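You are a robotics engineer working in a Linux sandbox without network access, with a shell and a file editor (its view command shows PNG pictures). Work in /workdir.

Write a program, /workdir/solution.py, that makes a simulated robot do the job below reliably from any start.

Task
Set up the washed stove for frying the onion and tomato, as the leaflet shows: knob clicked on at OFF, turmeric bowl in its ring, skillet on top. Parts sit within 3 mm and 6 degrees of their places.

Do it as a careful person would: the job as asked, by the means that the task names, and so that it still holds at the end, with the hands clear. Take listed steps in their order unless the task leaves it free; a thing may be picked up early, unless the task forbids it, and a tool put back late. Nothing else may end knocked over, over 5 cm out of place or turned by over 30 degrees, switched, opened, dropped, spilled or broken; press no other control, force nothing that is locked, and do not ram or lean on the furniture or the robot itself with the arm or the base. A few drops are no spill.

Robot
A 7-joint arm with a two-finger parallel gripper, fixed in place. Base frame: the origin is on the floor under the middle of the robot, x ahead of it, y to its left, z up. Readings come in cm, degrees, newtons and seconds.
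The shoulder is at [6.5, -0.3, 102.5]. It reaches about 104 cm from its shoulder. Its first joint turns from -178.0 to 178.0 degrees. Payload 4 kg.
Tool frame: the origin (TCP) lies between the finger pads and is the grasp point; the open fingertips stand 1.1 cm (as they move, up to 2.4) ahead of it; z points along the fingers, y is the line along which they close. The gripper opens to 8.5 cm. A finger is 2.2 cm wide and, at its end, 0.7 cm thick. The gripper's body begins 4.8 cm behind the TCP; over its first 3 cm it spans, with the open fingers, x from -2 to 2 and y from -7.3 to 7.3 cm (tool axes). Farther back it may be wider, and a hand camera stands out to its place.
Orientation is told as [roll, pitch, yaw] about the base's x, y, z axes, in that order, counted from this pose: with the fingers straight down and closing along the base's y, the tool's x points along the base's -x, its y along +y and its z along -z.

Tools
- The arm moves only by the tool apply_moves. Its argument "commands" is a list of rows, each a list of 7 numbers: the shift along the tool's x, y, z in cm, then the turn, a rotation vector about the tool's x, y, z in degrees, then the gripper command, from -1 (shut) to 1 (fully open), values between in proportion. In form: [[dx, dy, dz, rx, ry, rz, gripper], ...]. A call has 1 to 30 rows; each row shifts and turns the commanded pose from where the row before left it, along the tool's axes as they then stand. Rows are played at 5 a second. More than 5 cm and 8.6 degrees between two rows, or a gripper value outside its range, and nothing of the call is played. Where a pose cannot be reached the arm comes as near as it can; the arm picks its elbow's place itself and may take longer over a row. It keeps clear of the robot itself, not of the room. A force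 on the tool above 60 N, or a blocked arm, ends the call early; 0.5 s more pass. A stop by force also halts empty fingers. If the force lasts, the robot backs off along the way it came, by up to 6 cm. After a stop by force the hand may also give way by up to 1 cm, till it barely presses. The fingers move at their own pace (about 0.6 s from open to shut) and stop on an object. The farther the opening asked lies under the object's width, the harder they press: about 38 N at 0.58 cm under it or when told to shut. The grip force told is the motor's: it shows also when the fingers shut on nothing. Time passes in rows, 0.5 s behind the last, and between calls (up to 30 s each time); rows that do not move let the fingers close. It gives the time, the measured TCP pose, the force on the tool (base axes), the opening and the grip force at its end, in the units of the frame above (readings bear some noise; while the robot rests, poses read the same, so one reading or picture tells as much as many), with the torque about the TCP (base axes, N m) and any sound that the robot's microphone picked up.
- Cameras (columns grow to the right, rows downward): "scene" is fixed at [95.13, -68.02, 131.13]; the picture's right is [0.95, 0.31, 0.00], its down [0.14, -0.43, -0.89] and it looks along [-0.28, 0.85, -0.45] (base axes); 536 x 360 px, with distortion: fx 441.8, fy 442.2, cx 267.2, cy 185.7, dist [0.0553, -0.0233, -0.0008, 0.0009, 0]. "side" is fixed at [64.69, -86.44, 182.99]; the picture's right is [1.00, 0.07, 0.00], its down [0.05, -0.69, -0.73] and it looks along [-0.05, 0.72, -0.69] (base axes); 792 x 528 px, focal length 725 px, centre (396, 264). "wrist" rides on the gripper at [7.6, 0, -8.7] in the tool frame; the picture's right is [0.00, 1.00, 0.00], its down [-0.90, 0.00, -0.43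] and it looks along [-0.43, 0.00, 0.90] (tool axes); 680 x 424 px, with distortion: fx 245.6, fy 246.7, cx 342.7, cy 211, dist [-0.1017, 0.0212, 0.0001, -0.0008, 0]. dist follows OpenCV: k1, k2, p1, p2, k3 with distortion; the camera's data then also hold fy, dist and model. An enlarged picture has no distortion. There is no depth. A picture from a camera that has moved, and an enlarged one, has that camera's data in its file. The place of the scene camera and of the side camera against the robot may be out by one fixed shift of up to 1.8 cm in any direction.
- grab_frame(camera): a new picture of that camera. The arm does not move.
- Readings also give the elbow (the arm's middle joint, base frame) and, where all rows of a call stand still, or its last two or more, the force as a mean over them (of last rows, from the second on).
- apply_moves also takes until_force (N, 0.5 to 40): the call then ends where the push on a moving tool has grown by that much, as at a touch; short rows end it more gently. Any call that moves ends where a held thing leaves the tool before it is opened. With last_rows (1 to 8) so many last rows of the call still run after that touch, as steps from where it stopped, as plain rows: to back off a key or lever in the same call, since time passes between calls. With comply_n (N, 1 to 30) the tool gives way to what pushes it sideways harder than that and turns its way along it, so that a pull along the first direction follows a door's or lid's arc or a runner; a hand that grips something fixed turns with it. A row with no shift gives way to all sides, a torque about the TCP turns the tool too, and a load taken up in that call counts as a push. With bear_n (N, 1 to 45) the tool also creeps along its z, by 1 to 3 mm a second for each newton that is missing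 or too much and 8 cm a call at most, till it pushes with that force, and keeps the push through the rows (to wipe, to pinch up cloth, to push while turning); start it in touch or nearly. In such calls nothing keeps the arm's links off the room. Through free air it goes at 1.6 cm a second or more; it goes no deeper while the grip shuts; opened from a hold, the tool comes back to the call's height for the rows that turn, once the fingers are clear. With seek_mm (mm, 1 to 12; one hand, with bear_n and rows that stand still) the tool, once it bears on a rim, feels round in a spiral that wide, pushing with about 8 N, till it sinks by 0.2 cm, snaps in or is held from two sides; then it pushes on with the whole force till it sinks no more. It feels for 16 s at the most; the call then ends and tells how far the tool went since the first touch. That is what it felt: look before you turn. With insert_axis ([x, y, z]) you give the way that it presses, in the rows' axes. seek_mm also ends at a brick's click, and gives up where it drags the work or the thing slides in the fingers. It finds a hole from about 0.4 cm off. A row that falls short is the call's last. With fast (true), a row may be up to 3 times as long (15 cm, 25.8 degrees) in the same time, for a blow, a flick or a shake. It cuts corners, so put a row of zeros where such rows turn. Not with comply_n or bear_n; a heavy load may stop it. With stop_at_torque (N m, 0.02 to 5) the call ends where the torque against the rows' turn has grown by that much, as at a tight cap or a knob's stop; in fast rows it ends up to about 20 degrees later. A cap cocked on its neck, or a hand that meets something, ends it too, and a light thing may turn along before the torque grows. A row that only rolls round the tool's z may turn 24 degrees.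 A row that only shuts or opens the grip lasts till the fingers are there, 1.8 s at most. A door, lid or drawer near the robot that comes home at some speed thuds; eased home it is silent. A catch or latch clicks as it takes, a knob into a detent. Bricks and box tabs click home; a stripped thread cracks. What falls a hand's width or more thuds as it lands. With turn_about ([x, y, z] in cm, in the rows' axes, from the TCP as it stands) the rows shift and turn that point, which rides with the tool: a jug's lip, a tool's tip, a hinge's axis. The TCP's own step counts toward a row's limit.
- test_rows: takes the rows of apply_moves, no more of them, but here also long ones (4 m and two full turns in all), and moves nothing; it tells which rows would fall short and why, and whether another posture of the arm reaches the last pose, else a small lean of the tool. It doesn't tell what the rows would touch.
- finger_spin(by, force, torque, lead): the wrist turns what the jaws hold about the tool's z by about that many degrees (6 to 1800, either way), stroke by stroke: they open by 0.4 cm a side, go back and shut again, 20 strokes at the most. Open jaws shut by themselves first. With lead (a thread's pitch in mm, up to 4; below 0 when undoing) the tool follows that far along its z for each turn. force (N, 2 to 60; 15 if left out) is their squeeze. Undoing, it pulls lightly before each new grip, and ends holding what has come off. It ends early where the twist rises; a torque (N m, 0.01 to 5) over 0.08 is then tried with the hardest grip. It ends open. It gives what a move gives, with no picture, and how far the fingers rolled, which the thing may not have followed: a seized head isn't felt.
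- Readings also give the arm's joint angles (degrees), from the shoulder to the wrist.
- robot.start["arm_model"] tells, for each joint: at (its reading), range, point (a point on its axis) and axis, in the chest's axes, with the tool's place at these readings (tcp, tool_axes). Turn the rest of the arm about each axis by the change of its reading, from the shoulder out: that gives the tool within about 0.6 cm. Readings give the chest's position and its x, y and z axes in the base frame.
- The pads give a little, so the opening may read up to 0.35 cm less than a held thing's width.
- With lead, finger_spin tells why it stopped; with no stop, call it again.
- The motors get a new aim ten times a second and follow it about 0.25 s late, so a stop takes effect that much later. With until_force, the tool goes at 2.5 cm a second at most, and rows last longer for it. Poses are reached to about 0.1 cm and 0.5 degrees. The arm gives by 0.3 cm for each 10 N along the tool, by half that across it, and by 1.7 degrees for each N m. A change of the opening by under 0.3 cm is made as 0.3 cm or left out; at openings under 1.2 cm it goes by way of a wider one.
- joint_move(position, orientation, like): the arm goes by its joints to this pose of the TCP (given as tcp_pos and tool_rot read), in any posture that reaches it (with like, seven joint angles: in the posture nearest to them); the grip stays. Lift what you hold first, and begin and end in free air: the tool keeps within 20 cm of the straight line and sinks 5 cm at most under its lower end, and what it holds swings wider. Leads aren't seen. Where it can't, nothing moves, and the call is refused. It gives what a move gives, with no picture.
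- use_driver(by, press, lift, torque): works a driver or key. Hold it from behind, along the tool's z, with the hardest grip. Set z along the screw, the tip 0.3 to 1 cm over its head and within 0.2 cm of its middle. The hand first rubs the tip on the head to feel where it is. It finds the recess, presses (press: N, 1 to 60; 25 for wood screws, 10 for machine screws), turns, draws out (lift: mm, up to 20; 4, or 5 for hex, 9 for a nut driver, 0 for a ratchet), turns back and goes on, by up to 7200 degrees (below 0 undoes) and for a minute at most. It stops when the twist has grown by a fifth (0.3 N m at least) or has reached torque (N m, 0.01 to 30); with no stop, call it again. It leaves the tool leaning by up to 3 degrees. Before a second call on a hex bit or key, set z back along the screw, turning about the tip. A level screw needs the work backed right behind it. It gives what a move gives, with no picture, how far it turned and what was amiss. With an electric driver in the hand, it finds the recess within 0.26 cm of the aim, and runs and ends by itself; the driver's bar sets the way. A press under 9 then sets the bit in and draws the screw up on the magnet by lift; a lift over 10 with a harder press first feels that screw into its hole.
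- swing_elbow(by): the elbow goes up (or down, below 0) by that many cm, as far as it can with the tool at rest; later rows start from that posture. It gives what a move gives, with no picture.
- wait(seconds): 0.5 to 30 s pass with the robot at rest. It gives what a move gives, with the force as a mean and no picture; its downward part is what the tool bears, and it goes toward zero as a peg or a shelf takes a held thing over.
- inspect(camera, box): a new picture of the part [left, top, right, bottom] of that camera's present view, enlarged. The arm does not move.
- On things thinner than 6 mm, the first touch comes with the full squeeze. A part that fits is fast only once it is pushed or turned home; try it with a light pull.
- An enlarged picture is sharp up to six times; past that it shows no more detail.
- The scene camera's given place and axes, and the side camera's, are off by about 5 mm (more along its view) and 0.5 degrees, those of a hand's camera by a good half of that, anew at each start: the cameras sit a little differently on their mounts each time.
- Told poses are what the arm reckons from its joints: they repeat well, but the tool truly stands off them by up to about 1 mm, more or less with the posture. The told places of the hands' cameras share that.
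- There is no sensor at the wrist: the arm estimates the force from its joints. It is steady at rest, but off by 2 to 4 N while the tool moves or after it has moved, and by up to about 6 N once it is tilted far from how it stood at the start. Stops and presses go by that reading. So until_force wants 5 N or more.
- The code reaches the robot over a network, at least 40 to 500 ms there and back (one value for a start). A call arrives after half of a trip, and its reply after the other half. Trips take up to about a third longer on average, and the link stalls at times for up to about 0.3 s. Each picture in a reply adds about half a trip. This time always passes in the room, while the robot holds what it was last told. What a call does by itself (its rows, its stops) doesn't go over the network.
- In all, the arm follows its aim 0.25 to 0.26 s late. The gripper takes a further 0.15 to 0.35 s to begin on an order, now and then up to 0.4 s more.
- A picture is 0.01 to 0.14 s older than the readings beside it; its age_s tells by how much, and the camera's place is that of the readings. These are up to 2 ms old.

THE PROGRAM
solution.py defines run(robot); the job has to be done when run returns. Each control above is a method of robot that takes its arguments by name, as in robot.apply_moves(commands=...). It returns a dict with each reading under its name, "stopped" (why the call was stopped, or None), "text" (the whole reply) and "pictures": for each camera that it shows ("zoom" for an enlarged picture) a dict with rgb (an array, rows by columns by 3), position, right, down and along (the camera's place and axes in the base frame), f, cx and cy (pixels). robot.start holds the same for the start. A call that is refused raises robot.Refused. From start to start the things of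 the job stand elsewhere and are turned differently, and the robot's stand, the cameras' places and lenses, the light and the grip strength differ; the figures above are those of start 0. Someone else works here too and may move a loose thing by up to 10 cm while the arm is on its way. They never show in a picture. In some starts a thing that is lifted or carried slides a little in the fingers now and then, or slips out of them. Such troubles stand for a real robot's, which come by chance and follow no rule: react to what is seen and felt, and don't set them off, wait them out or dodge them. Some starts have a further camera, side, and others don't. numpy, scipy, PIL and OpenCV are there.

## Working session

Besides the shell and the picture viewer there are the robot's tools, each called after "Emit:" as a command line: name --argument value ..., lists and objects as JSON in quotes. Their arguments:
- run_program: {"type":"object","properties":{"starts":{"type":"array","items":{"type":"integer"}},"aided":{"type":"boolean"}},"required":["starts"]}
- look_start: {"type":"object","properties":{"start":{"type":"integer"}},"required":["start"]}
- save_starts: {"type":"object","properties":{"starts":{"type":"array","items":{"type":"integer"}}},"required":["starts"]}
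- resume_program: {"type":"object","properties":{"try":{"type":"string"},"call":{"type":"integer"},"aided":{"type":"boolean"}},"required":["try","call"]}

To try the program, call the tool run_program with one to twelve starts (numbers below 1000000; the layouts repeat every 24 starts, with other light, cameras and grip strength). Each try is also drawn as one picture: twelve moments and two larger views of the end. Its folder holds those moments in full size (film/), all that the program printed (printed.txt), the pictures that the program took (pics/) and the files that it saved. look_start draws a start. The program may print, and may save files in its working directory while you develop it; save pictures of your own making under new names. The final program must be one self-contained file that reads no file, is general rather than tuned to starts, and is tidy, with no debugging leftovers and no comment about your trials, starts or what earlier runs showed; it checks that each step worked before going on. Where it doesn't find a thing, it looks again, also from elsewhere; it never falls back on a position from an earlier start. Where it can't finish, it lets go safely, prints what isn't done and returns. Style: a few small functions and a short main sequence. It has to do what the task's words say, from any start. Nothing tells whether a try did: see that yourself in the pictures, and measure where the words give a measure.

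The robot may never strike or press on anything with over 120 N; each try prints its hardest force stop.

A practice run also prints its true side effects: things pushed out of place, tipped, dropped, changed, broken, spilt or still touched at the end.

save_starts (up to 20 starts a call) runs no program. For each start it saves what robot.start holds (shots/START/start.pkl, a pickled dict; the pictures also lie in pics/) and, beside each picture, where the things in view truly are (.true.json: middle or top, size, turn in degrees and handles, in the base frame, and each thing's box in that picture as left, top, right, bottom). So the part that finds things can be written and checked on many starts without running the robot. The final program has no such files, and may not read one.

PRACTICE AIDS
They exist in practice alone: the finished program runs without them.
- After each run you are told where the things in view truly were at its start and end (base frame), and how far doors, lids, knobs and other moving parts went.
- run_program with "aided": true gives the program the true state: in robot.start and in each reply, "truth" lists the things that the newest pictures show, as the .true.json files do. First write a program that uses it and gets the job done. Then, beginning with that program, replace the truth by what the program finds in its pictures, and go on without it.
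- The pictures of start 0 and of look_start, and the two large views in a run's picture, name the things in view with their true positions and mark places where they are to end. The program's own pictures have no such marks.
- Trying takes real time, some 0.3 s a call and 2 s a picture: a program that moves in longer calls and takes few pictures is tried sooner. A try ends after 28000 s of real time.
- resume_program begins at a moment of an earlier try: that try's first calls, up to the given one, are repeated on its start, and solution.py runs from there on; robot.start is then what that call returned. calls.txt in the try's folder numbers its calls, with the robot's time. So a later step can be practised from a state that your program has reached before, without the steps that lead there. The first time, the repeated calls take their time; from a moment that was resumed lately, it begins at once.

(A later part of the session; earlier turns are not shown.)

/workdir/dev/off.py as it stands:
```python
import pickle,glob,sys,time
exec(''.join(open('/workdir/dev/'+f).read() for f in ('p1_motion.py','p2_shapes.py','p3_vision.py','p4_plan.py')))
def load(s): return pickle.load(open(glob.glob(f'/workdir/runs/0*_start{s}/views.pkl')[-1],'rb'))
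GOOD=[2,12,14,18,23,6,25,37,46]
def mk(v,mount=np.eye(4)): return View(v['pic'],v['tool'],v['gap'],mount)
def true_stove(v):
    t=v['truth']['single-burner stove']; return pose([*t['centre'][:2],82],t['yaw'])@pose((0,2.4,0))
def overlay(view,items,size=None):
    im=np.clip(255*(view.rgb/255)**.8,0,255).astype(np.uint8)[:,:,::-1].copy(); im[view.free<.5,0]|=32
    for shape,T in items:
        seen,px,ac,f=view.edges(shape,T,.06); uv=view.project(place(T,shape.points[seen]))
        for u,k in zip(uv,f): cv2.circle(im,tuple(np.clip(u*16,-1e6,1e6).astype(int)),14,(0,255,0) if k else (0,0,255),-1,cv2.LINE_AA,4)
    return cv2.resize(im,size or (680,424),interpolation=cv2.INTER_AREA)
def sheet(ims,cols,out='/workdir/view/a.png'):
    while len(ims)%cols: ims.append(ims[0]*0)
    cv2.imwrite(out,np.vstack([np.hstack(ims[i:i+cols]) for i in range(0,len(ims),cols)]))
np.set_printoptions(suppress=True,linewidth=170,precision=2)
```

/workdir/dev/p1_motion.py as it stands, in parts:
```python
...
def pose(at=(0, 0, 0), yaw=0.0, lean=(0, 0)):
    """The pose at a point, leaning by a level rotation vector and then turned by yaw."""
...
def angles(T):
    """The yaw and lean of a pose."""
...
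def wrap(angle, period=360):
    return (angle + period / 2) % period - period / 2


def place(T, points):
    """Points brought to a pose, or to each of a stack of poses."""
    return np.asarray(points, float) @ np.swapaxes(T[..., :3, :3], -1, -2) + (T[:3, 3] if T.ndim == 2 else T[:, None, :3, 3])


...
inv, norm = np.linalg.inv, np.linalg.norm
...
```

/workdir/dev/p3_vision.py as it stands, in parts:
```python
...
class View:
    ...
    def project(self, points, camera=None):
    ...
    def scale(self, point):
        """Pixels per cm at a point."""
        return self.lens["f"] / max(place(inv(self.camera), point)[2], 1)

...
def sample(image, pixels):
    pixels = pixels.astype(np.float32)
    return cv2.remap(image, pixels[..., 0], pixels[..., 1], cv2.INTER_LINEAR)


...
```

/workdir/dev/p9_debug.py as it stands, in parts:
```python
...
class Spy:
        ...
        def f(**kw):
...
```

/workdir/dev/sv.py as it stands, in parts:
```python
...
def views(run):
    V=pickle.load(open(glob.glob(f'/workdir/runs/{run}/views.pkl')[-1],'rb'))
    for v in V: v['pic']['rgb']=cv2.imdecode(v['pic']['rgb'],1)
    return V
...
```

```bash
cd /workdir/dev; cat p5_job.py; cat p9_debug.py; cat p8_flip.py
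```

```text
# ---------------------------------------------------------------- looking

LOOKOUTS = [(32, 0), (-34, -4), (0, -20), (-40, 6), (30, -14), (-30, -16), (48, -6), (-52, -6), (0, 4)]


def camera_pose(point, distance, heading, slant=0):
    """The tool pose whose camera looks at a point from a distance, slanting towards the heading."""
    tool = pose(yaw=heading, lean=(0, -CAMERA_LEAN - slant)) @ DOWN
    return shifted(tool, point - place(tool @ CAMERA, (0, 0, distance)))


class Scene:
    """What the hand camera has found: its own mount, the stove, and where each part was last seen."""

    def __init__(self, arm):
        self.arm, self.mount, self.stove, self.table_tint = arm, np.eye(4), None, 0
        self.places, self.seated, self.upset = {}, [], None
        self.whole = View(arm.robot.start["pictures"]["wrist"], arm.tool, None, self.mount)
        self.camera = inv(arm.tool) @ self.whole.told

    def look(self, points, margin=1.0, hand=False):
        """A picture, enlarged to show the points and a margin round them; the hand is masked unless wanted."""
        arm, size = self.arm, np.array(self.whole.free.shape[::-1])
        around = np.reshape(points, (-1, 1, 3)) + margin * np.r_[circle(1, 0, 12), circle(0.6, 0.8, 6)]
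        pixels = np.clip(self.whole.project(around.reshape(-1, 3), arm.tool @ self.camera @ self.mount), 0, size)
        half = size / 2 * max(*np.ptp(pixels, axis=0) / size, 1 / 6)
        middle = np.clip((pixels.min(0) + pixels.max(0)) / 2, half, size - half)
        if half[0] > 0.45 * size[0]:
            reply = arm.robot.grab_frame(camera="wrist")
        else:
            reply = arm.robot.inspect(camera="wrist", box=np.r_[middle - half, middle + half].astype(int).tolist())
        return View(*reply["pictures"].values(), arm.tool, None if hand else arm.gap, self.mount)

    def aim(self, point, distance, heading, slant=0):
        """Turn the camera on a point, from a little higher if the hand would not be clear of things."""
        tool = self.arm.drawn_in(camera_pose(point, distance, heading, slant))
        lack = 2 - self.ground().room(tool, hand_cloud(OPEN))[1]
        self.arm.travel(self.arm.drawn_in(shifted(tool, (0, 0, max(lack, 0)))))

    def find_stove(self):
        """Look round for the stove, beginning where the room's camera points."""
        arm, room = self.arm, self.arm.robot.start["pictures"]["scene"]
        middle = room["position"] + np.multiply(room["along"], (TABLE + 8 - room["position"][2]) / room["along"][2])
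        for bearing in arm.bearing(middle) + np.array([0, 30, -30, 60, -60]):
            arm.unfold(bearing)
            view = self.look([*arm.tool[:2, 3], TABLE], 45)
            for _, T in Plan(view, 0).likely(STOVE, TABLE + 8):
                self.stove = locate_level(view, STOVE, T)
                if agreement(view, STOVE, self.stove) > 0.5 and self.measure_stove():
                    return True
        return False

    def measure_stove(self):
        """View the stove from several sides, to learn its exact place and the camera's mount."""
        views, ahead = [], angles(self.stove)[0] + 90
        for spot, distance, turn, slant in (((0, -12), 36, 0, 0), ((7, -8), 27, 70, -20), ((-7, -8), 26, -100, -20),
                                            ((0, -9), 28, -10, -40), ((3, -10), 24, 0, -15)):
            self.aim(place(self.stove, (*spot, 0)), distance, ahead + turn, slant)
            views.append(self.look(place(self.stove, STOVE.points)))
        hand = self.look(place(self.arm.tool, FINGERS.points), hand=True)
        mount, self.stove = calibrate(views, hand, self.stove)
        self.mount = mount
        for view in views:
            view.camera = view.told @ mount
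        beside = views[0].project(place(self.stove, [[(x, y, -8) for x in (-22, -19, 19, 22) for y in range(-14, 10)]]))
        self.table_tint = tint(np.median(sample(views[0].rgb, beside)[sample(views[0].free, beside) > 0.5], axis=0))
        return np.median([agreement(view, STOVE, self.stove) for view in views]) > 0.6

    def survey(self, spot, wanted=None):
        """Look down on a spot and note the loose parts round it; gives those that were seen."""
        ahead = self.stove[:3, 1]
        self.aim(np.r_[spot[:2], TABLE] - 5 * ahead, 37, angles(self.stove)[0] + 90)
        view = self.look([*spot[:2], TABLE], 24)
        plan, seen = Plan(view, self.table_tint), []
        for shape in (STOVE, *self.seated):
            plan.rub_out(shape, self.places.get(shape, self.stove))
        cells = place(inv(self.stove), plan.cells)
        levels = ((self.stove[2, 3], on_stove(cells)),
                  (self.stove[2, 3] - 8, ~on_stove(cells) & (abs(cells[..., 1] + 8) < 36)))
        for part in (part for part in SEARCH_ORDER if part not in self.seated):
            likely = sorted((c for level in levels for c in plan.likely(part, *level)), key=lambda c: -c[0])
            guesses = [T for score, T in likely[:3] if score > 0.25]
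            if part in self.places and self.places[part][2, 3] > TABLE + 4:
                guesses.insert(0, self.places[part])
            if any(self.confirm(view, part, T, part is wanted) for T in guesses):
                plan.rub_out(part, self.places[part])
                seen.append(part)
        return seen

    def confirm(self, view, part, T, wanted):
        """Note the part's place if it lies near T; unless it is known there and not wanted, look closer first."""
        T = locate_loose(view, part, T)
        if not recognised(view, part, T, 0.5):
            return False
        if wanted or norm((T - self.places.get(part, pose()))[:3, 3]) > 0.8:
            view = self.look(place(T, part.points), 1.5)
            T = locate_loose(view, part, T)
            if not recognised(view, part, T):
                return False
            self.places[part] = T
        return True

    def look_round(self, point, reach, distance, sides):
        """Pictures of what is within reach of a point, from above and from one or two sides."""
        views = []
        for turn, slant in ((0, 0), (70, -35), (-70, -35))[:1 + sides]:
            self.aim(point, distance, angles(self.stove)[0] + 90 + turn, slant)
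            views.append(self.look(point, reach))
        return views

    def rummage(self, part, spot):
        """Look round a spot for a part that may lie any way up; True if it is found."""
        ground = Ground(self.stove, {other: self.places[other] for other in self.seated})
        spot = spot - (0, 0, ground.room(pose(spot), np.zeros((1, 3)))[0] - 2)
        wide = self.look_round(spot, 16, 32, 1)
        covers = [place(T, other.hull) for other, T in self.places.items()
                  if other.radius < 3 and other not in (part, *self.seated)]
        for _ in range(3):
            for view in wide:
                for cover in covers:
                    view.hide(cover)
            middle = place(fallen(wide, part, ground, self.table_tint, spot, 16, coarse=3)[0], part.middle)
            near = self.look_round(middle, part.radius + 2, part.radius + 22, 2)
            T, share = locate_fallen(near, part, fallen(near, part, ground, self.table_tint, middle, 2 + part.radius / 5))
            if share > 0.6:
                self.places[part] = T
                return True
            covers = [middle + part.hull - part.middle]
        return False

    def find(self, part, attempt):
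        """Look for a part where it was last seen, then from other places, and at last for it toppled over."""
        spots = np.roll([place(self.stove, (*spot, 0)) for spot in LOOKOUTS], -attempt, axis=0)
        if part is self.upset and self.rummage(part, place(self.places[part], part.middle)):
            return True
        if part in self.places:
            aside = 4 * min(attempt, 1) * np.array([np.cos(2 * attempt), np.sin(2 * attempt), 0])
            spots = [self.places[part][:3, 3] + aside, *spots]
        if any(part in self.survey(spot, part) for spot in spots):
            if part is self.upset:
                self.rummage(part, place(self.places[part], part.middle))
            return True
        self.upset = part
        return any(self.rummage(part, spot) for spot in spots)

    def ground(self, without=None):
        return Ground(self.stove, {part: T for part, T in self.places.items() if part is not without})

    def in_hand(self, part, held):
        """The part's pose in the tool frame, which was last held; None if it is no longer there."""
        arm = self.arm
        if not grips_something(arm):
            return None
        view = self.look(place(arm.tool @ held, part.points))
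        T = locate(view, part, arm.tool @ held, (0.8, 0.3, 0.8, 10, 15, 10), arm.tool)
        return inv(arm.tool) @ T if agreement(view, part, T) > 0.4 else held

    def see_stove(self, part, T):
        """The stove's pose as it looks from here, past a part at T; if it has been moved, that is noted."""
        view = self.look(place(self.stove, STOVE.points))
        for other in self.seated:
            view.hide(place(self.places[other], other.round.cloud))
        view.hide(place(T, part.round.cloud))
        seen = fit(view, STOVE, self.stove, (0.1, 0.1, 0.05, 0.1, 0.1, 0.2), (0.25, 0.15, 0.1, 0.06))
        if agreement(view, STOVE, seen) < 0.4:
            stacks = [scatter(self.stove @ pose(yaw=yaw), 11) for yaw in range(-20, 21, 2)]
            moved = ranked(stacks, lambda poses: view.promise(STOVE, poses, 0.3))[0]
            moved = locate(view, STOVE, moved, (0.5, 0.5, 0, 0, 0, 2))
            if agreement(view, STOVE, moved) > max(0.5, 1.5 * agreement(view, STOVE, seen)):
                self.places |= {other: moved @ inv(self.stove) @ self.places[other] for other in self.seated}
                self.stove = seen = moved
        return seen

    def offset(self, part):
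        """How the part lies off its seat, seen from close by together with the stove; None if it isn't seen there."""
        seat = self.stove @ part.seat
        self.aim(place(seat, (0, 0, part.height)), 18 + 1.4 * part.radius, angles(self.stove)[0] + 90, 3 * part.radius - 30)
        seat = self.see_stove(part, seat) @ part.seat
        view = self.look(place(seat, part.points), 1.5)
        T = locate_resting(view, part, seat)
        if not recognised(view, part, T):
            return None
        self.places[part] = self.stove @ part.seat @ inv(seat) @ T
        return step_of(inv(seat) @ T)


def locate_loose(view, part, T):
    """Fit a part that lies near T, turned in any way; on the stove it need not be level."""
    T = locate_level(view, part, T)
    return locate_resting(view, part, T) if T[2, 3] > TABLE + 4 else T


def recognised(view, part, T, share=0.7):
    """Whether the picture shows most of the part at T, and bears out this share of its edges."""
    return view.shows(place(T, part.points)) > 0.7 and agreement(view, part, T) > share


def is_home(off):
    return off is not None and norm(off[:2]) < 0.25 and off[2] < 0.3 and norm(off[3:5]) < 3.5 and abs(off[5]) < 4


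def grips_something(arm):
    return arm.gap > 0.08


# ---------------------------------------------------------------- handling

def backed(tool, by):
    return tool @ pose((0, 0, -by))


def pick(arm, scene, part, grip):
    """Grip the part; gives its pose in the tool frame, or None if that failed."""
    T = scene.places[part]
    if not arm.travel(backed(T @ grip.tool, 4), grip.opening):
        return None
    view = scene.look(place(T, part.points), 1.5)
    T = locate_resting(view, part, T)
    if agreement(view, part, T) < (0.5 if part is scene.upset else 0.68):
        return None
    scene.places[part], tool = T, T @ grip.tool
    arm.move(backed(tool, 2.5), speed=8)
    arm.settle(backed(tool, 2.5))
    if arm.move(tool, speed=2.5, touch=10):
        arm.jaws(0)
        if grips_something(arm) and abs(arm.gap + 0.1 - grip.width) < 0.45:
            return inv(arm.tool) @ T
    let_go(arm, grip)
    return None


def carry(arm, ground, part, held, target):
    """Bring the part to above the target, keeping it low and stepping up only before what is in the way."""
    def at(tool, height):
        return arm.drawn_in(shifted(tool, (0, 0, height - tool[2, 3])))

    end = shifted(target @ inv(held), (0, 0, part.entry + 1.2))
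    load = np.vstack([place(held, np.vstack([part.cloud[::5], part.hull])), hand_cloud(arm.gap)])
    course = np.linspace(arm.course(arm.tool), arm.course(end), 3 + int(arm.miss(end)))
    way = [pose(q[:3], q[3], q[4:]) @ DOWN for q in course]
    needed = [tool[2, 3] - ground.room(tool, load)[1] + 1.3 for tool in way]
    goals, height = [], arm.tool[2, 3]
    for i, tool in enumerate(way):
        if max(needed[i:i + 3]) > height + 0.3:
            goals += [at(tool, height)] * (i > 0)
            height = max(needed[i:i + 5])
            goals.append(at(tool, height))
    return arm.move(*goals, at(end, max(height, end[2, 3])), end, speed=9)


def line_up(arm, scene, part, held, target):
    """Hold the part just over the target; gives its pose in the tool frame, or None if it is lost."""
    for lift in (1.2, 0.6, 0.3):
        held = scene.in_hand(part, held)
        if held is None:
            break
        above = shifted(target @ inv(held), (0, 0, part.entry + lift))
        sideways = norm((arm.tool @ held - target)[:2, 3])
        arm.move(above, speed=5)
        arm.settle(above)
        if lift < 1 and sideways < 0.1:
            break
    return held


def put(arm, part, held, target, final):
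    """Lower the part onto the target, and work it home if that is its seat; True if it went all the way."""
    def height():
        return (arm.tool @ held - target)[2, 3] - max(part.drop, 0)

    arm.snapped = False
    arm.move(shifted(target @ inv(held), (0, 0, part.drop)), speed=0.8, touch=7)
    if final and height() > 0.4:
        arm.feel_in()
    if final and part.push and height() < 0.6:
        arm.press(part.push)
    return height() < 0.5 and (arm.snapped or not (final and part.push))


def set_down(arm, held):
    """Lower whatever is still in the fingers till it rests."""
    if grips_something(arm) and arm.reply["ft_force"][2] < 4:
        arm.move(shifted(arm.tool, (0, 0, TABLE - (arm.tool @ held)[2, 3])), speed=2, touch=7)


def let_go(arm, grip):
    """Open the fingers and draw them out along themselves."""
    arm.jaws(min(grip.opening, grip.width + 1.6))
    arm.move(arm.drawn_in(backed(arm.tool, 4)), speed=6)


def deliver(arm, scene, part, held, target, final):
    """Put the held part on the target, lifting it for another go if it sticks.

    Gives its last known pose in the tool frame, and whether it went all the way.
    """
    for attempt in range(3 if final else 1):
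        stove = scene.stove
        if attempt:
            arm.move(shifted(arm.tool, (0, 0, part.entry + 0.5)), speed=4)
        if final:
            scene.see_stove(part, arm.tool @ held)
        target = scene.stove @ inv(stove) @ target
        if scene.stove is not stove and not carry(arm, scene.ground(without=part), part, held, target):
            break
        lined_up = line_up(arm, scene, part, held, target)
        if lined_up is None:
            break
        held = lined_up
        if put(arm, part, held, target, final):
            return held, True
    return held, False


def bring(arm, scene, part):
    """Take the part from where it was seen to its seat, or to where it can be gripped better; True if to its seat."""
    ground = scene.ground(without=part)
    grip, target, final = choose(arm, ground, part, scene.stove, scene.places[part]) or (None,) * 3
    held = grip and pick(arm, scene, part, grip)
    if held is None:
        return False
    home = carry(arm, ground, part, held, target)
    if home:
        held, home = deliver(arm, scene, part, held, target, final)
    if not home:
        scene.upset = part
        set_down(arm, held)
    T = arm.tool @ held
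    scene.places[part] = T if grips_something(arm) else shifted(T, (0, 0, -ground.room(T, part.cloud)[0]))
    let_go(arm, grip)
    return home and final


def set_part(arm, scene, part):
    """Bring one part to its seat; True once it is seen to be there."""
    for attempt in range(12):
        if not scene.find(part, attempt):
            return False
        if bring(arm, scene, part) and is_home(scene.offset(part)):
            scene.seated.append(part)
            return True
    return False


def run(robot):
    arm = Arm(robot)
    scene = Scene(arm)
    if scene.find_stove():
        for spot in LOOKOUTS[:6]:
            if len(scene.places) < len(PARTS):
                scene.survey(place(scene.stove, (*spot, 0)))
        for part in PARTS:
            if not set_part(arm, scene, part):
                break
    arm.travel(arm.drawn_in(shifted(arm.tool, (0, 0, 10))))
    left = [part.name for part in PARTS if part not in scene.seated]
    print("Not in place: " + ", ".join(left) if left else "The stove is set up.")


# ======== development logging
import pickle, time
np.set_printoptions(suppress=True, linewidth=170, precision=2)
LOG = []; JOINTS = []; TRUTH = {}; VIEWS = []; CTX = ['']
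def _tp(shape):
    n = {'skillet': 'onion skillet', 'stove': 'single-burner stove'}.get(shape.name, shape.name)
    if n not in TRUTH: return None
    t = TRUTH[n]; T = pose([*t['centre'][:2], t['foot_top_z'][0]], t['yaw'])
    if n == 'onion skillet': T = T @ pose((-7.25, 0, 0))
    if n == 'pronged stand': T = T @ pose(yaw=45)
    if n == 'single-burner stove': T = T @ pose((0, 2.4, 8))
    return T
def _err(shape, T):
    R = _tp(shape)
    if R is None or T is None: return ''
    n = {'skillet': 'onion skillet', 'stove': 'single-burner stove'}.get(shape.name, shape.name)
    return f"err {(T - R)[:3, 3]} yaw {wrap(angles(T)[0] - angles(R)[0], shape.period) if shape.period else 0:.1f} truetilt {TRUTH[n]['tilt']}"
def log(*a): LOG.append(__import__('re').sub(r' +', ' ', ' '.join(map(str, a)).replace('array', '').replace('np.float64', '').replace('[ ', '[')))
class Spy:
    def __init__(s, r): s.r = r; s.start = r.start; s.Refused = r.Refused; s.n = 0; s.t = 0
    def __getattr__(s, k):
        def f(**kw):
            o = getattr(s.r, k)(**kw); s.n += 1; s.t = o.get('time_s', s.t)
            for t in o.get('truth') or []: TRUTH[t['name']] = t
            snd = o.get('heard')
            st = str(o.get('stopped') or '').replace('stopped in ', '').replace('the force on the tool changed by as much as was asked', 'touch').split(';')[0]
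            if 'out of reach' in o['text']: st += ' SHORT ' + o['text'].split('as far as the arm can')[1][:80]
            if st or snd: log(f'    #{s.n} {st[:90]} F={o.get("ft_force")}', snd or '')
            if 'joint angles' in o:
                j = np.array(o['joint angles'])
                if (abs(j) > [168, 120, 165, 141, 165, 113, 165]).any(): log(f'    #{s.n} JOINTS', j)
                JOINTS.append((s.n, j))
            return o
        return f
_look = Scene.look
def look(self, *a, **k):
    v = _look(self, *a, **k); v.i = len(VIEWS)
    VIEWS.append(dict(name=CTX[0], pic=v.lens, tool=v.tool, gap=self.arm.gap, truth=dict(TRUTH), mount=self.mount, stove=self.stove, n=self.arm.robot.n, fits=[], places={p.name: T for p, T in self.places.items()}, seated=[p.name for p in self.seated]))
    return v
Scene.look = look
_fit = fit; _locate = locate; DEPTH = [0]
def fit(view, shape, T, *a, **k):
    r = _fit(view, shape, T, *a, **k)
    if VIEWS and not DEPTH[0]: VIEWS[-1]['fits'].append((shape.name, T, r, agreement(view, shape, r)))
    return r
def locate(view, shape, T, *a, **k):
    DEPTH[0] = 1; r = _locate(view, shape, T, *a, **k); DEPTH[0] = 0
    VIEWS[view.i]['fits'].append((shape.name, T, r, agreement(view, shape, r)))
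    return r
def _last(): f = max(VIEWS[-1]['fits'] or [(0, 0, np.eye(4), 0)], key=lambda f: f[3]); return f"v{len(VIEWS) - 1} q={f[3]:.2f}/{len(VIEWS[-1]['fits'])}", f[2]
def wrapm(cls, name, after):
    old = getattr(cls, name) if cls else globals()[name]
    def new(*a, **k):
        prev = CTX[0]; CTX[0] = name + ':' + ''.join(x.name for x in a if isinstance(x, Shape))
        r = old(*a, **k); after(r, *a, **k); CTX[0] = prev
        return r
    if cls: setattr(cls, name, new)
    else: globals()[name] = new
wrapm(Scene, 'find_stove', lambda r, s: log('stove', r, _err(STOVE, s.stove), 'mount', step_of(s.mount)))
wrapm(Scene, 'survey', lambda r, s, *a: log(f'  #{s.arm.robot.n} survey v{len(VIEWS) - 1}', [p.name.split()[-1][:4] + (f'!{norm((s.places[p] - _tp(p))[:3, 3]):.1f}' if _tp(p) is not None and norm((s.places[p] - _tp(p))[:3, 3]) > .5 else '') for p in r]))
wrapm(None, 'choose', lambda r, arm, g, p, S, T: log(p.name.upper(), f't={arm.robot.t:.0f}', r and f'final={r[2]} twist {arm.twist(T @ r[0].tool):.0f}>{arm.twist(r[1] @ r[0].tool):.0f} tilt {np.degrees(np.arccos(min(1, -r[0].tool[2, 2]))):.0f}'))
wrapm(None, 'pick', lambda r, arm, s, p, g: log(f'  #{arm.robot.n} pick', r is not None, _last()[0], f'gap {arm.gap:.2f}', _err(p, _last()[1]), 'vs plan', r is not None and step_of(r @ g.tool)))
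wrapm(None, 'carry', lambda r, arm, *a: log(f'  #{arm.robot.n} carry', r, f'gap {arm.gap:.2f}'))
wrapm(Scene, 'in_hand', lambda r, s, p, h: log(f'  #{s.arm.robot.n} hand', r is not None and (_last()[0], step_of(inv(h) @ r), _err(p, s.arm.tool @ r))))
wrapm(None, 'put', lambda r, arm, p, h, T, f: log(f'  #{arm.robot.n} put', r, step_of(inv(T) @ arm.tool @ h), 'F', arm.reply['ft_force']))
def _seat(r, s, p):
    t = _tp(p); S = _tp(STOVE)
    log(f'  #{s.arm.robot.n} seated', bool(is_home(r)), _last()[0], step_of(inv(VIEWS[-2]['fits'][-1][2] @ p.seat) @ _last()[1]), 'stove', step_of(inv(s.stove) @ VIEWS[-2]['fits'][-1][2])[:3], '| true', t is not None and S is not None and (place(inv(S @ p.seat), t[:3, 3]), p.period and round(wrap(angles(t)[0] - angles(S @ p.seat)[0], p.period), 1)))
wrapm(Scene, 'offset', _seat)
def _sto(r, s, p, T):
    v = VIEWS[-1]; log(f'  #{s.arm.robot.n} see_stove v{len(VIEWS) - 1}', [f'{f[3]:.2f}' for f in v['fits']], step_of(inv(v['stove']) @ r), 'MOVED' if s.stove is not v['stove'] else '')
wrapm(Scene, 'see_stove', _sto)
def _lf(r, views, p, g):
    VIEWS[-1]['fits'].append((p.name, r[0], r[0], r[1])); t = TRUTH.get(p.name)
    log(f'  rummage v{len(VIEWS) - 1} q={r[1]:.2f} lean {leaning(r[0]):.0f}', t and (t['tilt'], place(r[0], p.middle) - t['centre']))
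wrapm(None, 'locate_fallen', _lf)
_jaws = Arm.jaws
def jaws(self, gap):
    _jaws(self, gap)
    if gap == 0: log(f'  #{self.robot.n} shut {self.gap:.2f}')
Arm.jaws = jaws
_run = run
for _n in ('feel_in', 'press'): wrapm(Arm, _n, lambda r, a, *x, _n=_n: log(f'  #{a.robot.n}', _n, a.reply['ft_force'], a.reply.get('the tool went since the first touch')))
def run(robot):
    for t in robot.start.get('truth') or []: TRUTH[t['name']] = t
    spy = Spy(robot)
    try: _run(spy)
    except BaseException:
        import traceback; log(traceback.format_exc()); print(traceback.format_exc()[-600:])
    finally:
        log('calls', spy.n, 'time', spy.t)
        open('log.txt', 'w').write('\n'.join(LOG) + '\n')
        for v in VIEWS: v['pic'] = dict(v['pic'], rgb=cv2.imencode('.png', v['pic']['rgb'])[1])
        pickle.dump(JOINTS, open('joints.pkl', 'wb'))
        pickle.dump(VIEWS, open('views.pkl', 'wb'))


# ======== test only: turn parts over first, so that they have to be righted
STAGE = {}; SC = []
_find = Scene.find
def find(self, *a): SC[:] = [self]; return _find(self, *a)
Scene.find = find
_choose = choose
def choose(arm, ground, part, stove, T):
    k = int(abs(stove[0, 3] * 1000))
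    if part in (HEAD, FLAME_RING, SPREADER, KNOB) and (STAGE.get(part) or 0) < 3 and not (leaning(T) > 150):
        STAGE[part] = STAGE.get(part, 0) + 1
        att = pose((0, 0, part.radius), lean=(0, 90)) if leaning(T) < 30 else pose((0, 0, part.height / 2), lean=(0, 180))
        spins = [pose(yaw=yaw) for yaw in ROUND]
        sides = resting_places(arm, ground, part, stove, T, att @ pose(-part.middle))
        take = np.array([strain(arm, ground, part, T @ spin) for spin in spins])
        rest = np.array([strain(arm, ground, part, there) + 4 * (there[2, 3] > stove[2, 3] - 1) for there in sides])
        total = take[:, None] + rest
        spin, side, grip = np.unravel_index(np.argmin(total), total.shape)
        log('TOPPLE', part.name, f'lean {leaning(T):.0f} cost {total.min():.1f}')
        if total.min() < np.inf:
            SC[0].upset = part
            return replace(part.grips[grip], tool=spins[spin] @ part.tools[grip]), sides[side] @ inv(spins[spin]), False
    STAGE[part] = 9
    return _choose(arm, ground, part, stove, T)
_carry = carry
def carry(arm, ground, part, held, target):
    if part is STAND and 'drop' not in STAGE:
        STAGE['drop'] = 1; S = SC[0].stove; rng = np.random.default_rng(int(abs(S[0, 3] * 1000)))
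        there = pose(place(S, (rng.uniform(-19, -14), rng.uniform(-8, 3), 0)), angles(target)[0])
        _carry(arm, ground, part, held, there); arm.jaws(3); arm.rest(); arm.move(arm.drawn_in(backed(arm.tool, 4))); arm.jaws(0)
        log('DROPPED'); return False
    return _carry(arm, ground, part, held, target)
PARTS = PARTS[:6]
```

```bash
cd /workdir/dev; cat lg.py sm.py mv.py sv.py; python3 lg.py 023_start4 0 22; ls /workdir/ /workdir/*/ | head -60
```

```text
import sys,re
# compact log of a run: lg.py 023_start4 [from-call to-call]
L=open(f'/workdir/runs/{sys.argv[1]}/log.txt').read().split('\n'); a,b=(int(sys.argv[2]),int(sys.argv[3])) if len(sys.argv)>2 else (0,1e9); n=0; o=''
for l in L:
    m=re.search(r'#(\d+)',l); n=int(m.group(1)) if m else n
    if not a<=n<=b: continue
    if l.startswith('TOPPLE'): o+=' TOP'
    elif re.match(r'[A-Z]{3}',l) and 't=' in l: o+=f"\n#{n} {l.split(' t=')[0].split()[-1][:4]} "+re.sub(r'.*t=\d+ ','',l).replace('final=','')[:40].replace('twist','tw').replace('tilt','t').replace('False','~').replace('True','S')
    elif 'rummage' in l: m=re.search(r'v(\d+) q=(\S+) lean (\d+) \(?(\d+)?',l); o+=f" R(v{m[1]} {m[2]} {m[3]}/{m[4]})"
    elif ' pick ' in l: m=re.search(r'pick (\w+) v(\d+) q=([\d.]+)',l); o+=f" {'pick' if m[1]=='True' else 'PICKFAIL'}(v{m[2]} {m[3]})"
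    elif 'shut' in l: o+=' shut'+l.split()[-1]
    elif ' carry False' in l: o+=' CARRYFAIL'
    elif ' hand False' in l: o+=' LOST'
    elif ' hand ' in l: o+=' h'+re.search(r'q=0?([\d.]+)',l)[1]
    elif ' put ' in l: o+=' put'+('' if 'True' in l else 'FAIL')+re.search(r'\[\S+ +\S+ +(\S+)',l)[1]
    elif 'survey' in l: o+=' s'
    elif 'seated' in l: o+=' SEAT'+l.split()[2]
    elif 'MOVED' in l: o+=' MOVED'
    elif 'left the tool' in l: o+=' SLIP'
    elif 'SHORT' in l: o+=f' SHORT#{n}'
    elif 'JOINTS' in l: o+=' J'
    elif 'touch' in l: o+=' t'
    elif 'feel_in' in l: o+=' feel'
    elif 'DROPPED' in l: o+=' DROPPED'
    elif re.match(r' #\d+ (row|after|in|the)',l): o+=' ['+l[:70]+']'
print(re.sub(r'( J)+',' J',o))
import sys,glob,re
for a in sys.argv[1:]:
  for d in sorted(glob.glob(f'/workdir/runs/{a}*'),key=lambda d:int(d.split('start')[1])):
    L=open(d+'/log.txt').read().split('\n'); o=d.split('/')[-1]+': '
    for l in L:
        if l.startswith('stove'): o+=l.split('truetilt')[0][6:]
        elif re.match(r'[A-Z]{3}',l) and 't=' in l: o+=' |'+l.split(' t=')[0].split()[-1][:4].lower().replace('ring',l[0].lower()+'ring')+('~' if 'final=False' in l else 'NONE' if 'None' in l else '')
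        elif ' pick False' in l: o+=' PICKFAIL'
        elif ' carry False' in l: o+=' CARRYFAIL'+l.split()[0]
        elif ' hand False' in l: o+=' LOST'
        elif 'feel_in' in l: o+=' feel'
        elif 'thud' in l: o+=' THUD'
        elif 'SHORT' in l: o+=' SHORT'
        elif 'JOINTS' in l: o+=' J'
        elif 'Traceback' in l: o+=' CRASH'
        elif ' seated ' in l:
            m=re.search(r'true \(\(\[(.*?)\]',l); t=[float(x) for x in m.group(1).split(',')] if m else None
            e=[float(x) for x in re.search(r'\[(.*?)\]',l).group(1).split()]
            o+=(' ' if 'True' in l else ' NOT ')+f'{(e[0]**2+e[1]**2)**.5*100:.0f}'+(f'/{(t[0]**2+t[1]**2)**.5*100:.0f}' if t else '')
        elif l.startswith('calls'): o+=' || '+l
    print(re.sub(r'( J| SHORT)+',lambda m:m.group(1),o))
from off import *
for a in sys.argv[1:]:
  for d in sorted(glob.glob(f'/workdir/runs/{a}')):
    V=pickle.load(open(d+'/views.pkl','rb')); last={}; o=[]; cur=''
    for i,v in enumerate(V):
        if ':' in v['name'] and v['name'].split(':')[1]: cur=v['name'].split(':')[1].replace('skillet','onion skillet')
        for n,t in v['truth'].items():
            q=np.array(t['centre'])
            if n in last and n!=cur and norm(q-last[n][0])>0.35: o.append(f"v{last[n][1]}-{i} #{v['n']} while {cur[-8:]}: {n} {q-last[n][0]}")
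            if n not in last or t is not last[n][2]: last[n]=(q,i,t)
    print(d[-12:],*o,sep='\n  ')
from off import *
SH={p.name:p for p in PARTS+[STOVE]}
def views(run):
    V=pickle.load(open(glob.glob(f'/workdir/runs/{run}/views.pkl')[-1],'rb'))
    for v in V: v['pic']['rgb']=cv2.imdecode(v['pic']['rgb'],1)
    return V
def show(v,size=(680,424),label=''):
    w=mk(v,v['mount']); best={}
    for n,T0,T,q in v['fits']:
        if n in SH and (n not in best or q>=best[n][1] or SH[n].period and best[n][2]): best[n]=(T,q,n not in best)
    im=overlay(w,[(SH[n],b[0]) for n,b in best.items()],size); cv2.putText(im,label+v['name'],(4,14),0,.45,(255,255,255),1); return im
if __name__=='__main__':
    ims=[]; n=sum(a.isdigit() for a in sys.argv[1:]); size=(680,424) if n<=6 else (453,282)
    for a in sys.argv[1:]:
        if not a.isdigit(): V=views(a[1:])
        else: ims.append(show(V[int(a)],size,a+' '))
    sheet(ims,min(n,2) if n<=6 else 3 if n<=9 else 4)
 J s
/workdir/:
dev
pics
runs
shots
solution.py
start0
view

/workdir/dev/:
ba.py
ba2.py
ba3.pkl
cal.pkl
cal3.pkl
e1.py
e2.py
e20.py
e21.py
e22.py
e23.py
e24.py
e25.py
e3.py
e4.py
ed.py
lay.py
lg.py
lib0.py
mk.sh
mont.py
mv.py
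off.py
p1_motion.py
p2_shapes.py
p3_vision.py
p4_plan.py
p5_job.py
p8_drop.py
p8_flip.py
p9_debug.py
rum.py
rz.py
s1.py
s2.py
s3.py
s4.py
sm.py
sol_020.py
sv.py
t1.py
t10.py
t11.py
t12.py
t13.py
t14.py
t15.py
t16.py
t17.py
t18.py
```

```bash
cd /workdir/dev; head -24 ../runs/023_start4/log.txt | cut -c1-230; cat off.py; cat ../runs/023_start4/calls.txt | sed -n 36,52p | cut -c1-200; python3 mv.py 023_start4 | head
```

```text
 #1 JOINTS [33.3 22.9 23.6 63.8 -9.1 94.9 168. ]
stove True err [0.11 -0.07 0.03] yaw -0.5 truetilt 0 mount [0.1 -0. -0.79 -0.43 -0.04 0.14]
 #20 survey v10 []
 #25 survey v14 ['stan', 'ring', 'knob']
 #31 survey v19 ['stan', 'ring', 'ring', 'head', 'bowl', 'spre']
 #34 survey v21 ['ring', 'bowl']
DRIP RING t=75 final=True twist -2>7 tilt 32
 #36 pick False v22 q=0.18/2 gap 1.28 err [-3.43 -1.23 1.01] yaw 0.0 truetilt 0 vs plan False
 #40 survey v24 ['ring', 'bowl']
DRIP RING t=92 final=True twist -22>7 tilt 32
 #46 shut 0.33
 #46 pick True v25 q=0.94/1 gap 0.33 err [0.11 -0.23 0.13] yaw 0.0 truetilt 0 vs plan [-0.01 0.05 -0.01 0.15 -0.08 -0.42]
 #48 carry True gap 0.33
 #49 see_stove v26 ['0.56'] [0.03 0.01 0.04 0.03 -0.02 0.02] 
 #50 hand ('v27 q=0.88/1', ([-0.12, 0.14, -0.03, 0.11, 0.47, -0. ]), 'err [0.16 -0.14 0.2 ] yaw 0.0 truetilt 0')
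 #54 hand ('v28 q=0.90/1', ([-0.02, 0.03, 0.05, 0.1 , -0.23, -0. ]), 'err [0.12 -0.1 0.11] yaw 0.0 truetilt 0')
 #58 put True [0.04 -0.03 0.3 -0.26 -0.17 -0.15] F [1.7, 0.4, 0.2]
 #63 see_stove v29 ['0.78'] [-0.04 -0.01 0.03 -0.09 -0.06 0.06] 
 #64 seated True v30 q=0.94/1 [-0.08 0.04 0.1 -0.07 0.11 0. ] stove [-0.04 -0.01 0.03] | true (([0.03, 0.08, 0. ]), 0)
 #68 survey v33 ['stan', 'ring', 'head', 'bowl', 'spre']
TOPPLE burner head lean 0 cost 7.6
 #75 shut 5.61
 #75 pick True v34 q=0.97/1 gap 5.61 err [-0.02 0.07 0.08] yaw 0.0 truetilt 0 vs plan [0.05 0.06 0.09 -0.45 -0.08 0.21]
 #77 carry True gap 5.61
import pickle,glob,sys,time
exec(''.join(open('/workdir/dev/'+f).read() for f in ('p1_motion.py','p2_shapes.py','p3_vision.py','p4_plan.py')))
def load(s): return pickle.load(open(glob.glob(f'/workdir/runs/0*_start{s}/views.pkl')[-1],'rb'))
GOOD=[2,12,14,18,23,6,25,37,46]
def mk(v,mount=np.eye(4)): return View(v['pic'],v['tool'],v['gap'],mount)
def true_stove(v):
    t=v['truth']['single-burner stove']; return pose([*t['centre'][:2],82],t['yaw'])@pose((0,2.4,0))
def overlay(view,items,size=None):
    im=np.clip(255*(view.rgb/255)**.8,0,255).astype(np.uint8)[:,:,::-1].copy(); im[view.free<.5,0]|=32
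    for shape,T in items:
        seen,px,ac,f=view.edges(shape,T,.06); uv=view.project(place(T,shape.points[seen]))
        for u,k in zip(uv,f): cv2.circle(im,tuple(np.clip(u*16,-1e6,1e6).astype(int)),14,(0,255,0) if k else (0,0,255),-1,cv2.LINE_AA,4)
    return cv2.resize(im,size or (680,424),interpolation=cv2.INTER_AREA)
def sheet(ims,cols,out='/workdir/view/a.png'):
    while len(ims)%cols: ims.append(ims[0]*0)
    cv2.imwrite(out,np.vstack([np.hstack(ims[i:i+cols]) for i in range(0,len(ims),cols)]))
np.set_printoptions(suppress=True,linewidth=170,precision=2)
36 83.7 s inspect
37 86.8 s apply_moves
38 91.7 s apply_moves
39 92.0 s inspect
40 93.2 s inspect
41 100.6 s apply_moves
42 101.0 s inspect
43 102.8 s apply_moves
44 104.2 s apply_moves
45 107.0 s apply_moves
46 108.7 s apply_moves
47 115.7 s apply_moves
48 118.7 s apply_moves
49 119.1 s grab_frame
50 119.8 s inspect
51 121.6 s apply_moves
52 122.9 s apply_moves
s/023_start4
  v25-26 #49 while rip ring: onion skillet [-0.7  1.6  0. ]
  v257-258 #853 while gas knob: drip ring [-0.6 -0.5  0.6]
```

```bash
cd /workdir/dev; python3 sv.py r023_start4 10 21 25 26; python3 - <<'E'
from sv import *
V=views('023_start4')
for i in (10,25,26):
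    v=V[i]; S=v['stove']; print(i,v['name'],list(v['places']), [(f[0],round(f[3],2)) for f in v['fits']])
    for n,t in v['truth'].items():
        if 'skil' in n or 'drip' in n: print('  ',n,place(inv(S),t['centre']),t['yaw']-angles(S)[0])
E
```

```text
10 survey: [] [('turmeric bowl', np.float64(0.29))]
   drip ring [ 39.18 -19.28  -7.34] 144.54702577724007
   onion skillet [34.53  6.35 -5.25] 3.5470257772400657
25 pick:drip ring ['pronged stand', 'flame ring', 'gas knob', 'drip ring', 'burner head', 'turmeric bowl', 'flame spreader'] [('drip ring', np.float64(0.94))]
   drip ring [ 41.36 -13.63  -7.34] 145.54702577724007
   onion skillet [34.53  6.35 -5.25] 3.5470257772400657
26 see_stove:drip ring ['pronged stand', 'flame ring', 'gas knob', 'drip ring', 'burner head', 'turmeric bowl', 'flame spreader'] [('stove', np.float64(0.56))]
   drip ring [-0.44 -0.32  2.77] 204.54702577724007
   onion skillet [32.89  6.94 -5.25] -20.452974222759934
```

View /workdir/view/a.png

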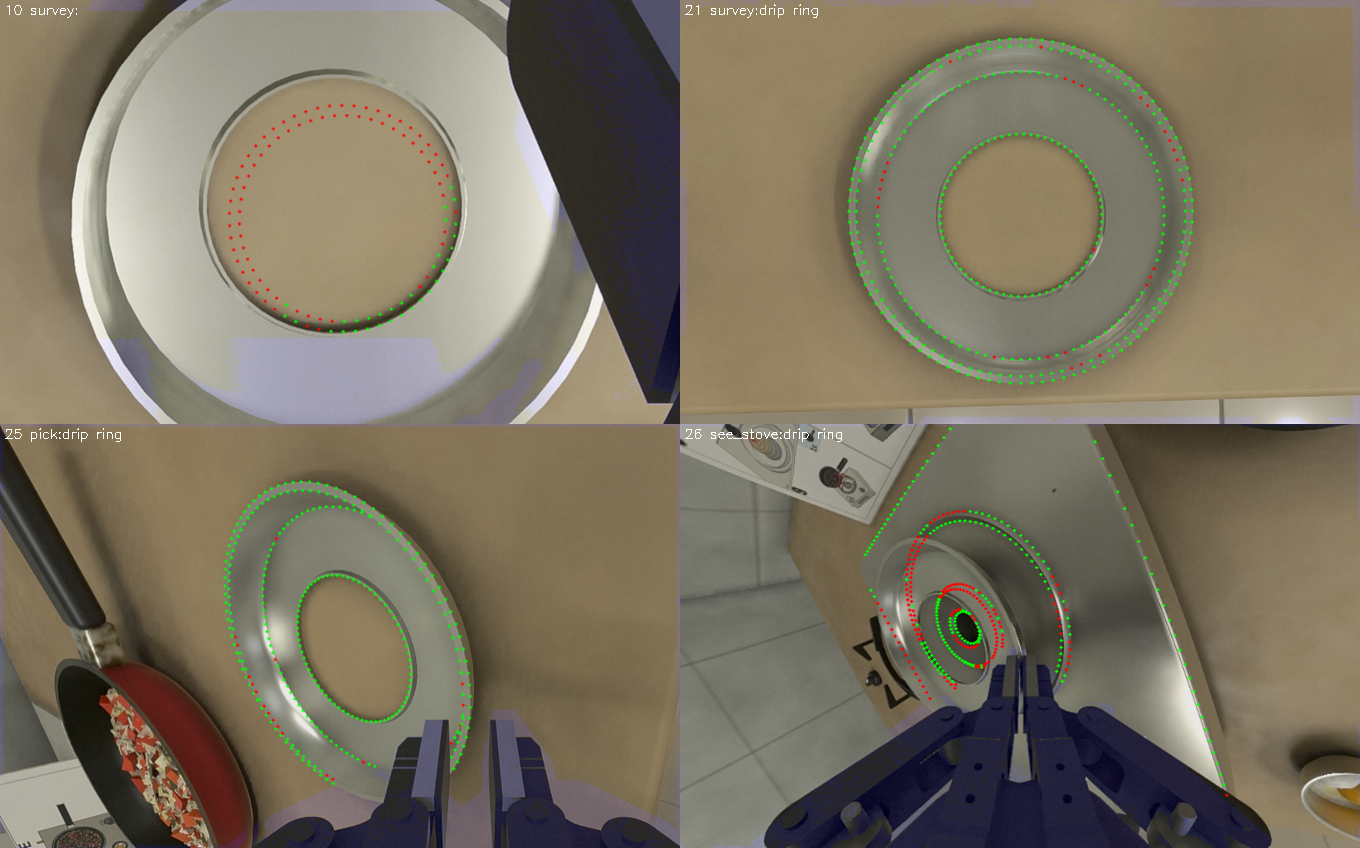

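```bash
cd /workdir/dev; python3 - <<'E'
from sv import *
V=views('023_start4')
for i in range(6,12):
    v=V[i]; S=v['stove']; print(i,v['name'],list(v['places']), [(f[0],round(float(f[3]),2)) for f in v['fits']])
E
python3 sv.py r023_start4 7 8 9 20
```

```text
6 find_stove: [] [('stove', 0.91), ('stove', 0.88), ('stove', 0.88), ('stove', 0.85), ('stove', 0.84), ('fingers', 0.98)]
7 survey: [] [('skillet', 0.95), ('skillet', 0.76), ('drip ring', 0.97), ('drip ring', 0.81), ('drip ring', 0.78), ('turmeric bowl', 0.33), ('turmeric bowl', 0.54), ('turmeric bowl', 0.54)]
8 survey: [] [('skillet', 0.78), ('skillet', 0.64)]
9 survey: [] [('turmeric bowl', 0.31)]
10 survey: [] [('turmeric bowl', 0.29)]
11 survey: [] [('pronged stand', 0.86), ('pronged stand', 0.83), ('flame ring', 0.91), ('turmeric bowl', 0.4), ('turmeric bowl', 0.5), ('turmeric bowl', 0.55), ('gas knob', 0.88), ('gas knob', 0.95)]
```

View /workdir/view/a.png

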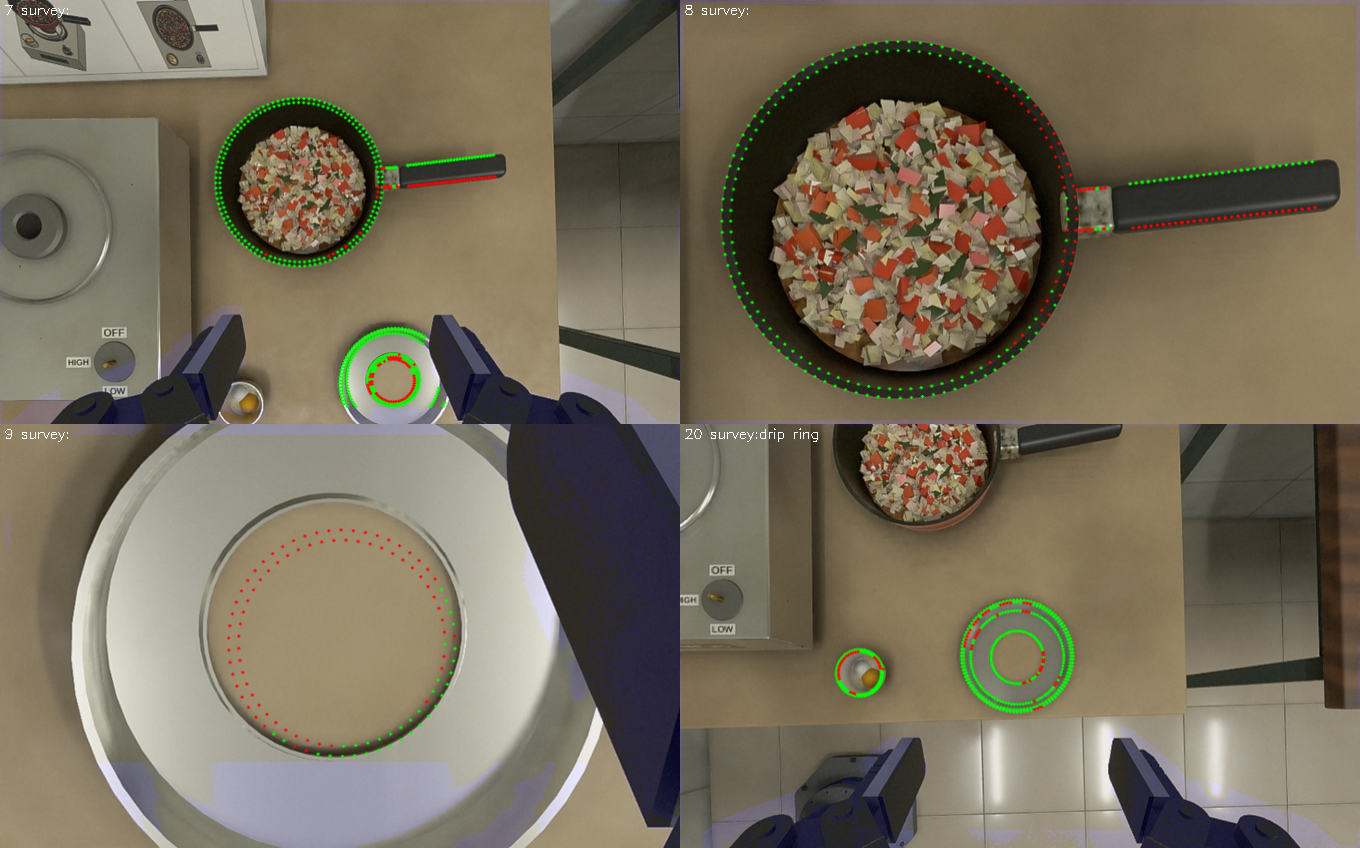

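```bash
cd /workdir/dev; cat > h1.py <<'E'
from sv import *
rows=[]
for d in sorted(glob.glob('/workdir/runs/020_*'))+sorted(glob.glob('/workdir/runs/019_*')):
    V=pickle.load(open(d+'/views.pkl','rb'))
    for i,v in enumerate(V):
        f=[x for x in v['fits'] if x[0]=='skillet']
        if not f or f[-1][3]<0.55 or 'onion skillet' not in v['truth'] or 'hand' in v['name']: continue
        v['pic']['rgb']=cv2.imdecode(v['pic']['rgb'],1); w=mk(v,v['mount']); T=f[-1][2]
        if w.scale(T[:3,3])<14: continue
        t=v['truth']['onion skillet']; dy=wrap(t['yaw']-angles(T)[0])
        if abs(dy)>4: continue
        T=T@pose(yaw=dy); eye=place(inv(T),w.camera[:3,3])
        for x in (14,18,22):
            z=3.65+(x-12)*1.75/12; ray=np.array([0,-eye[1],z-eye[2]+ (eye[0]-x)*1.75/12]); ray/=norm(ray); n=np.array([0,-ray[2],ray[1]])
            s=np.arange(-2.6,2.6,.02); px=w.project(place(T,np.array([x,0,z])+s[:,None]*n))
            if sample(w.free,px[None]).min()<.5: continue
            g=sample(w.tone,px[None])[0].mean(1); dg=np.gradient(g)
            a,b=np.argmin(dg[:110]),150+np.argmax(dg[150:])
            rows.append((x,np.degrees(np.arctan2(ray[1],-ray[2])),s[a],s[b],dy))
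R=np.array(rows); print(len(R)); np.save('h1.npy',R)
for x in (14,18,22):
    r=R[R[:,0]==x]
    for lo in range(-60,60,10):
        q=r[(r[:,1]>=lo)&(r[:,1]<lo+10)]
        if len(q): print(x,len(q),np.median(np.c_[q[:,1],q[:,3]-q[:,2],(q[:,3]+q[:,2])/2,q[:,4]],0))
E
python3 h1.py
```

```text
127
14 1 [-32.24   2.5    0.39  -0.74]
14 8 [-0.42  2.54  0.02 -0.  ]
14 9 [ 2.01  2.52 -0.06  0.15]
14 13 [17.71  2.58 -0.23  0.35]
14 5 [21.76  2.6  -0.3   0.54]
14 7 [34.58  2.56 -0.3   0.08]
18 1 [-32.24   2.5    0.43  -0.74]
18 8 [-0.42  2.52  0.06 -0.  ]
18 9 [ 2.01  2.54 -0.1   0.15]
18 13 [17.71  2.6  -0.24  0.35]
18 5 [21.76  2.6  -0.34  0.54]
18 6 [34.56  2.58 -0.3   0.09]
22 1 [-32.24   2.54   0.47  -0.74]
22 8 [-0.42  2.51  0.06 -0.  ]
22 9 [2.01 2.56 0.02 0.15]
22 13 [17.71  2.64 -0.26  0.35]
22 5 [21.76  2.6  -0.33  0.54]
22 6 [34.56  2.59 -0.31  0.09]
```

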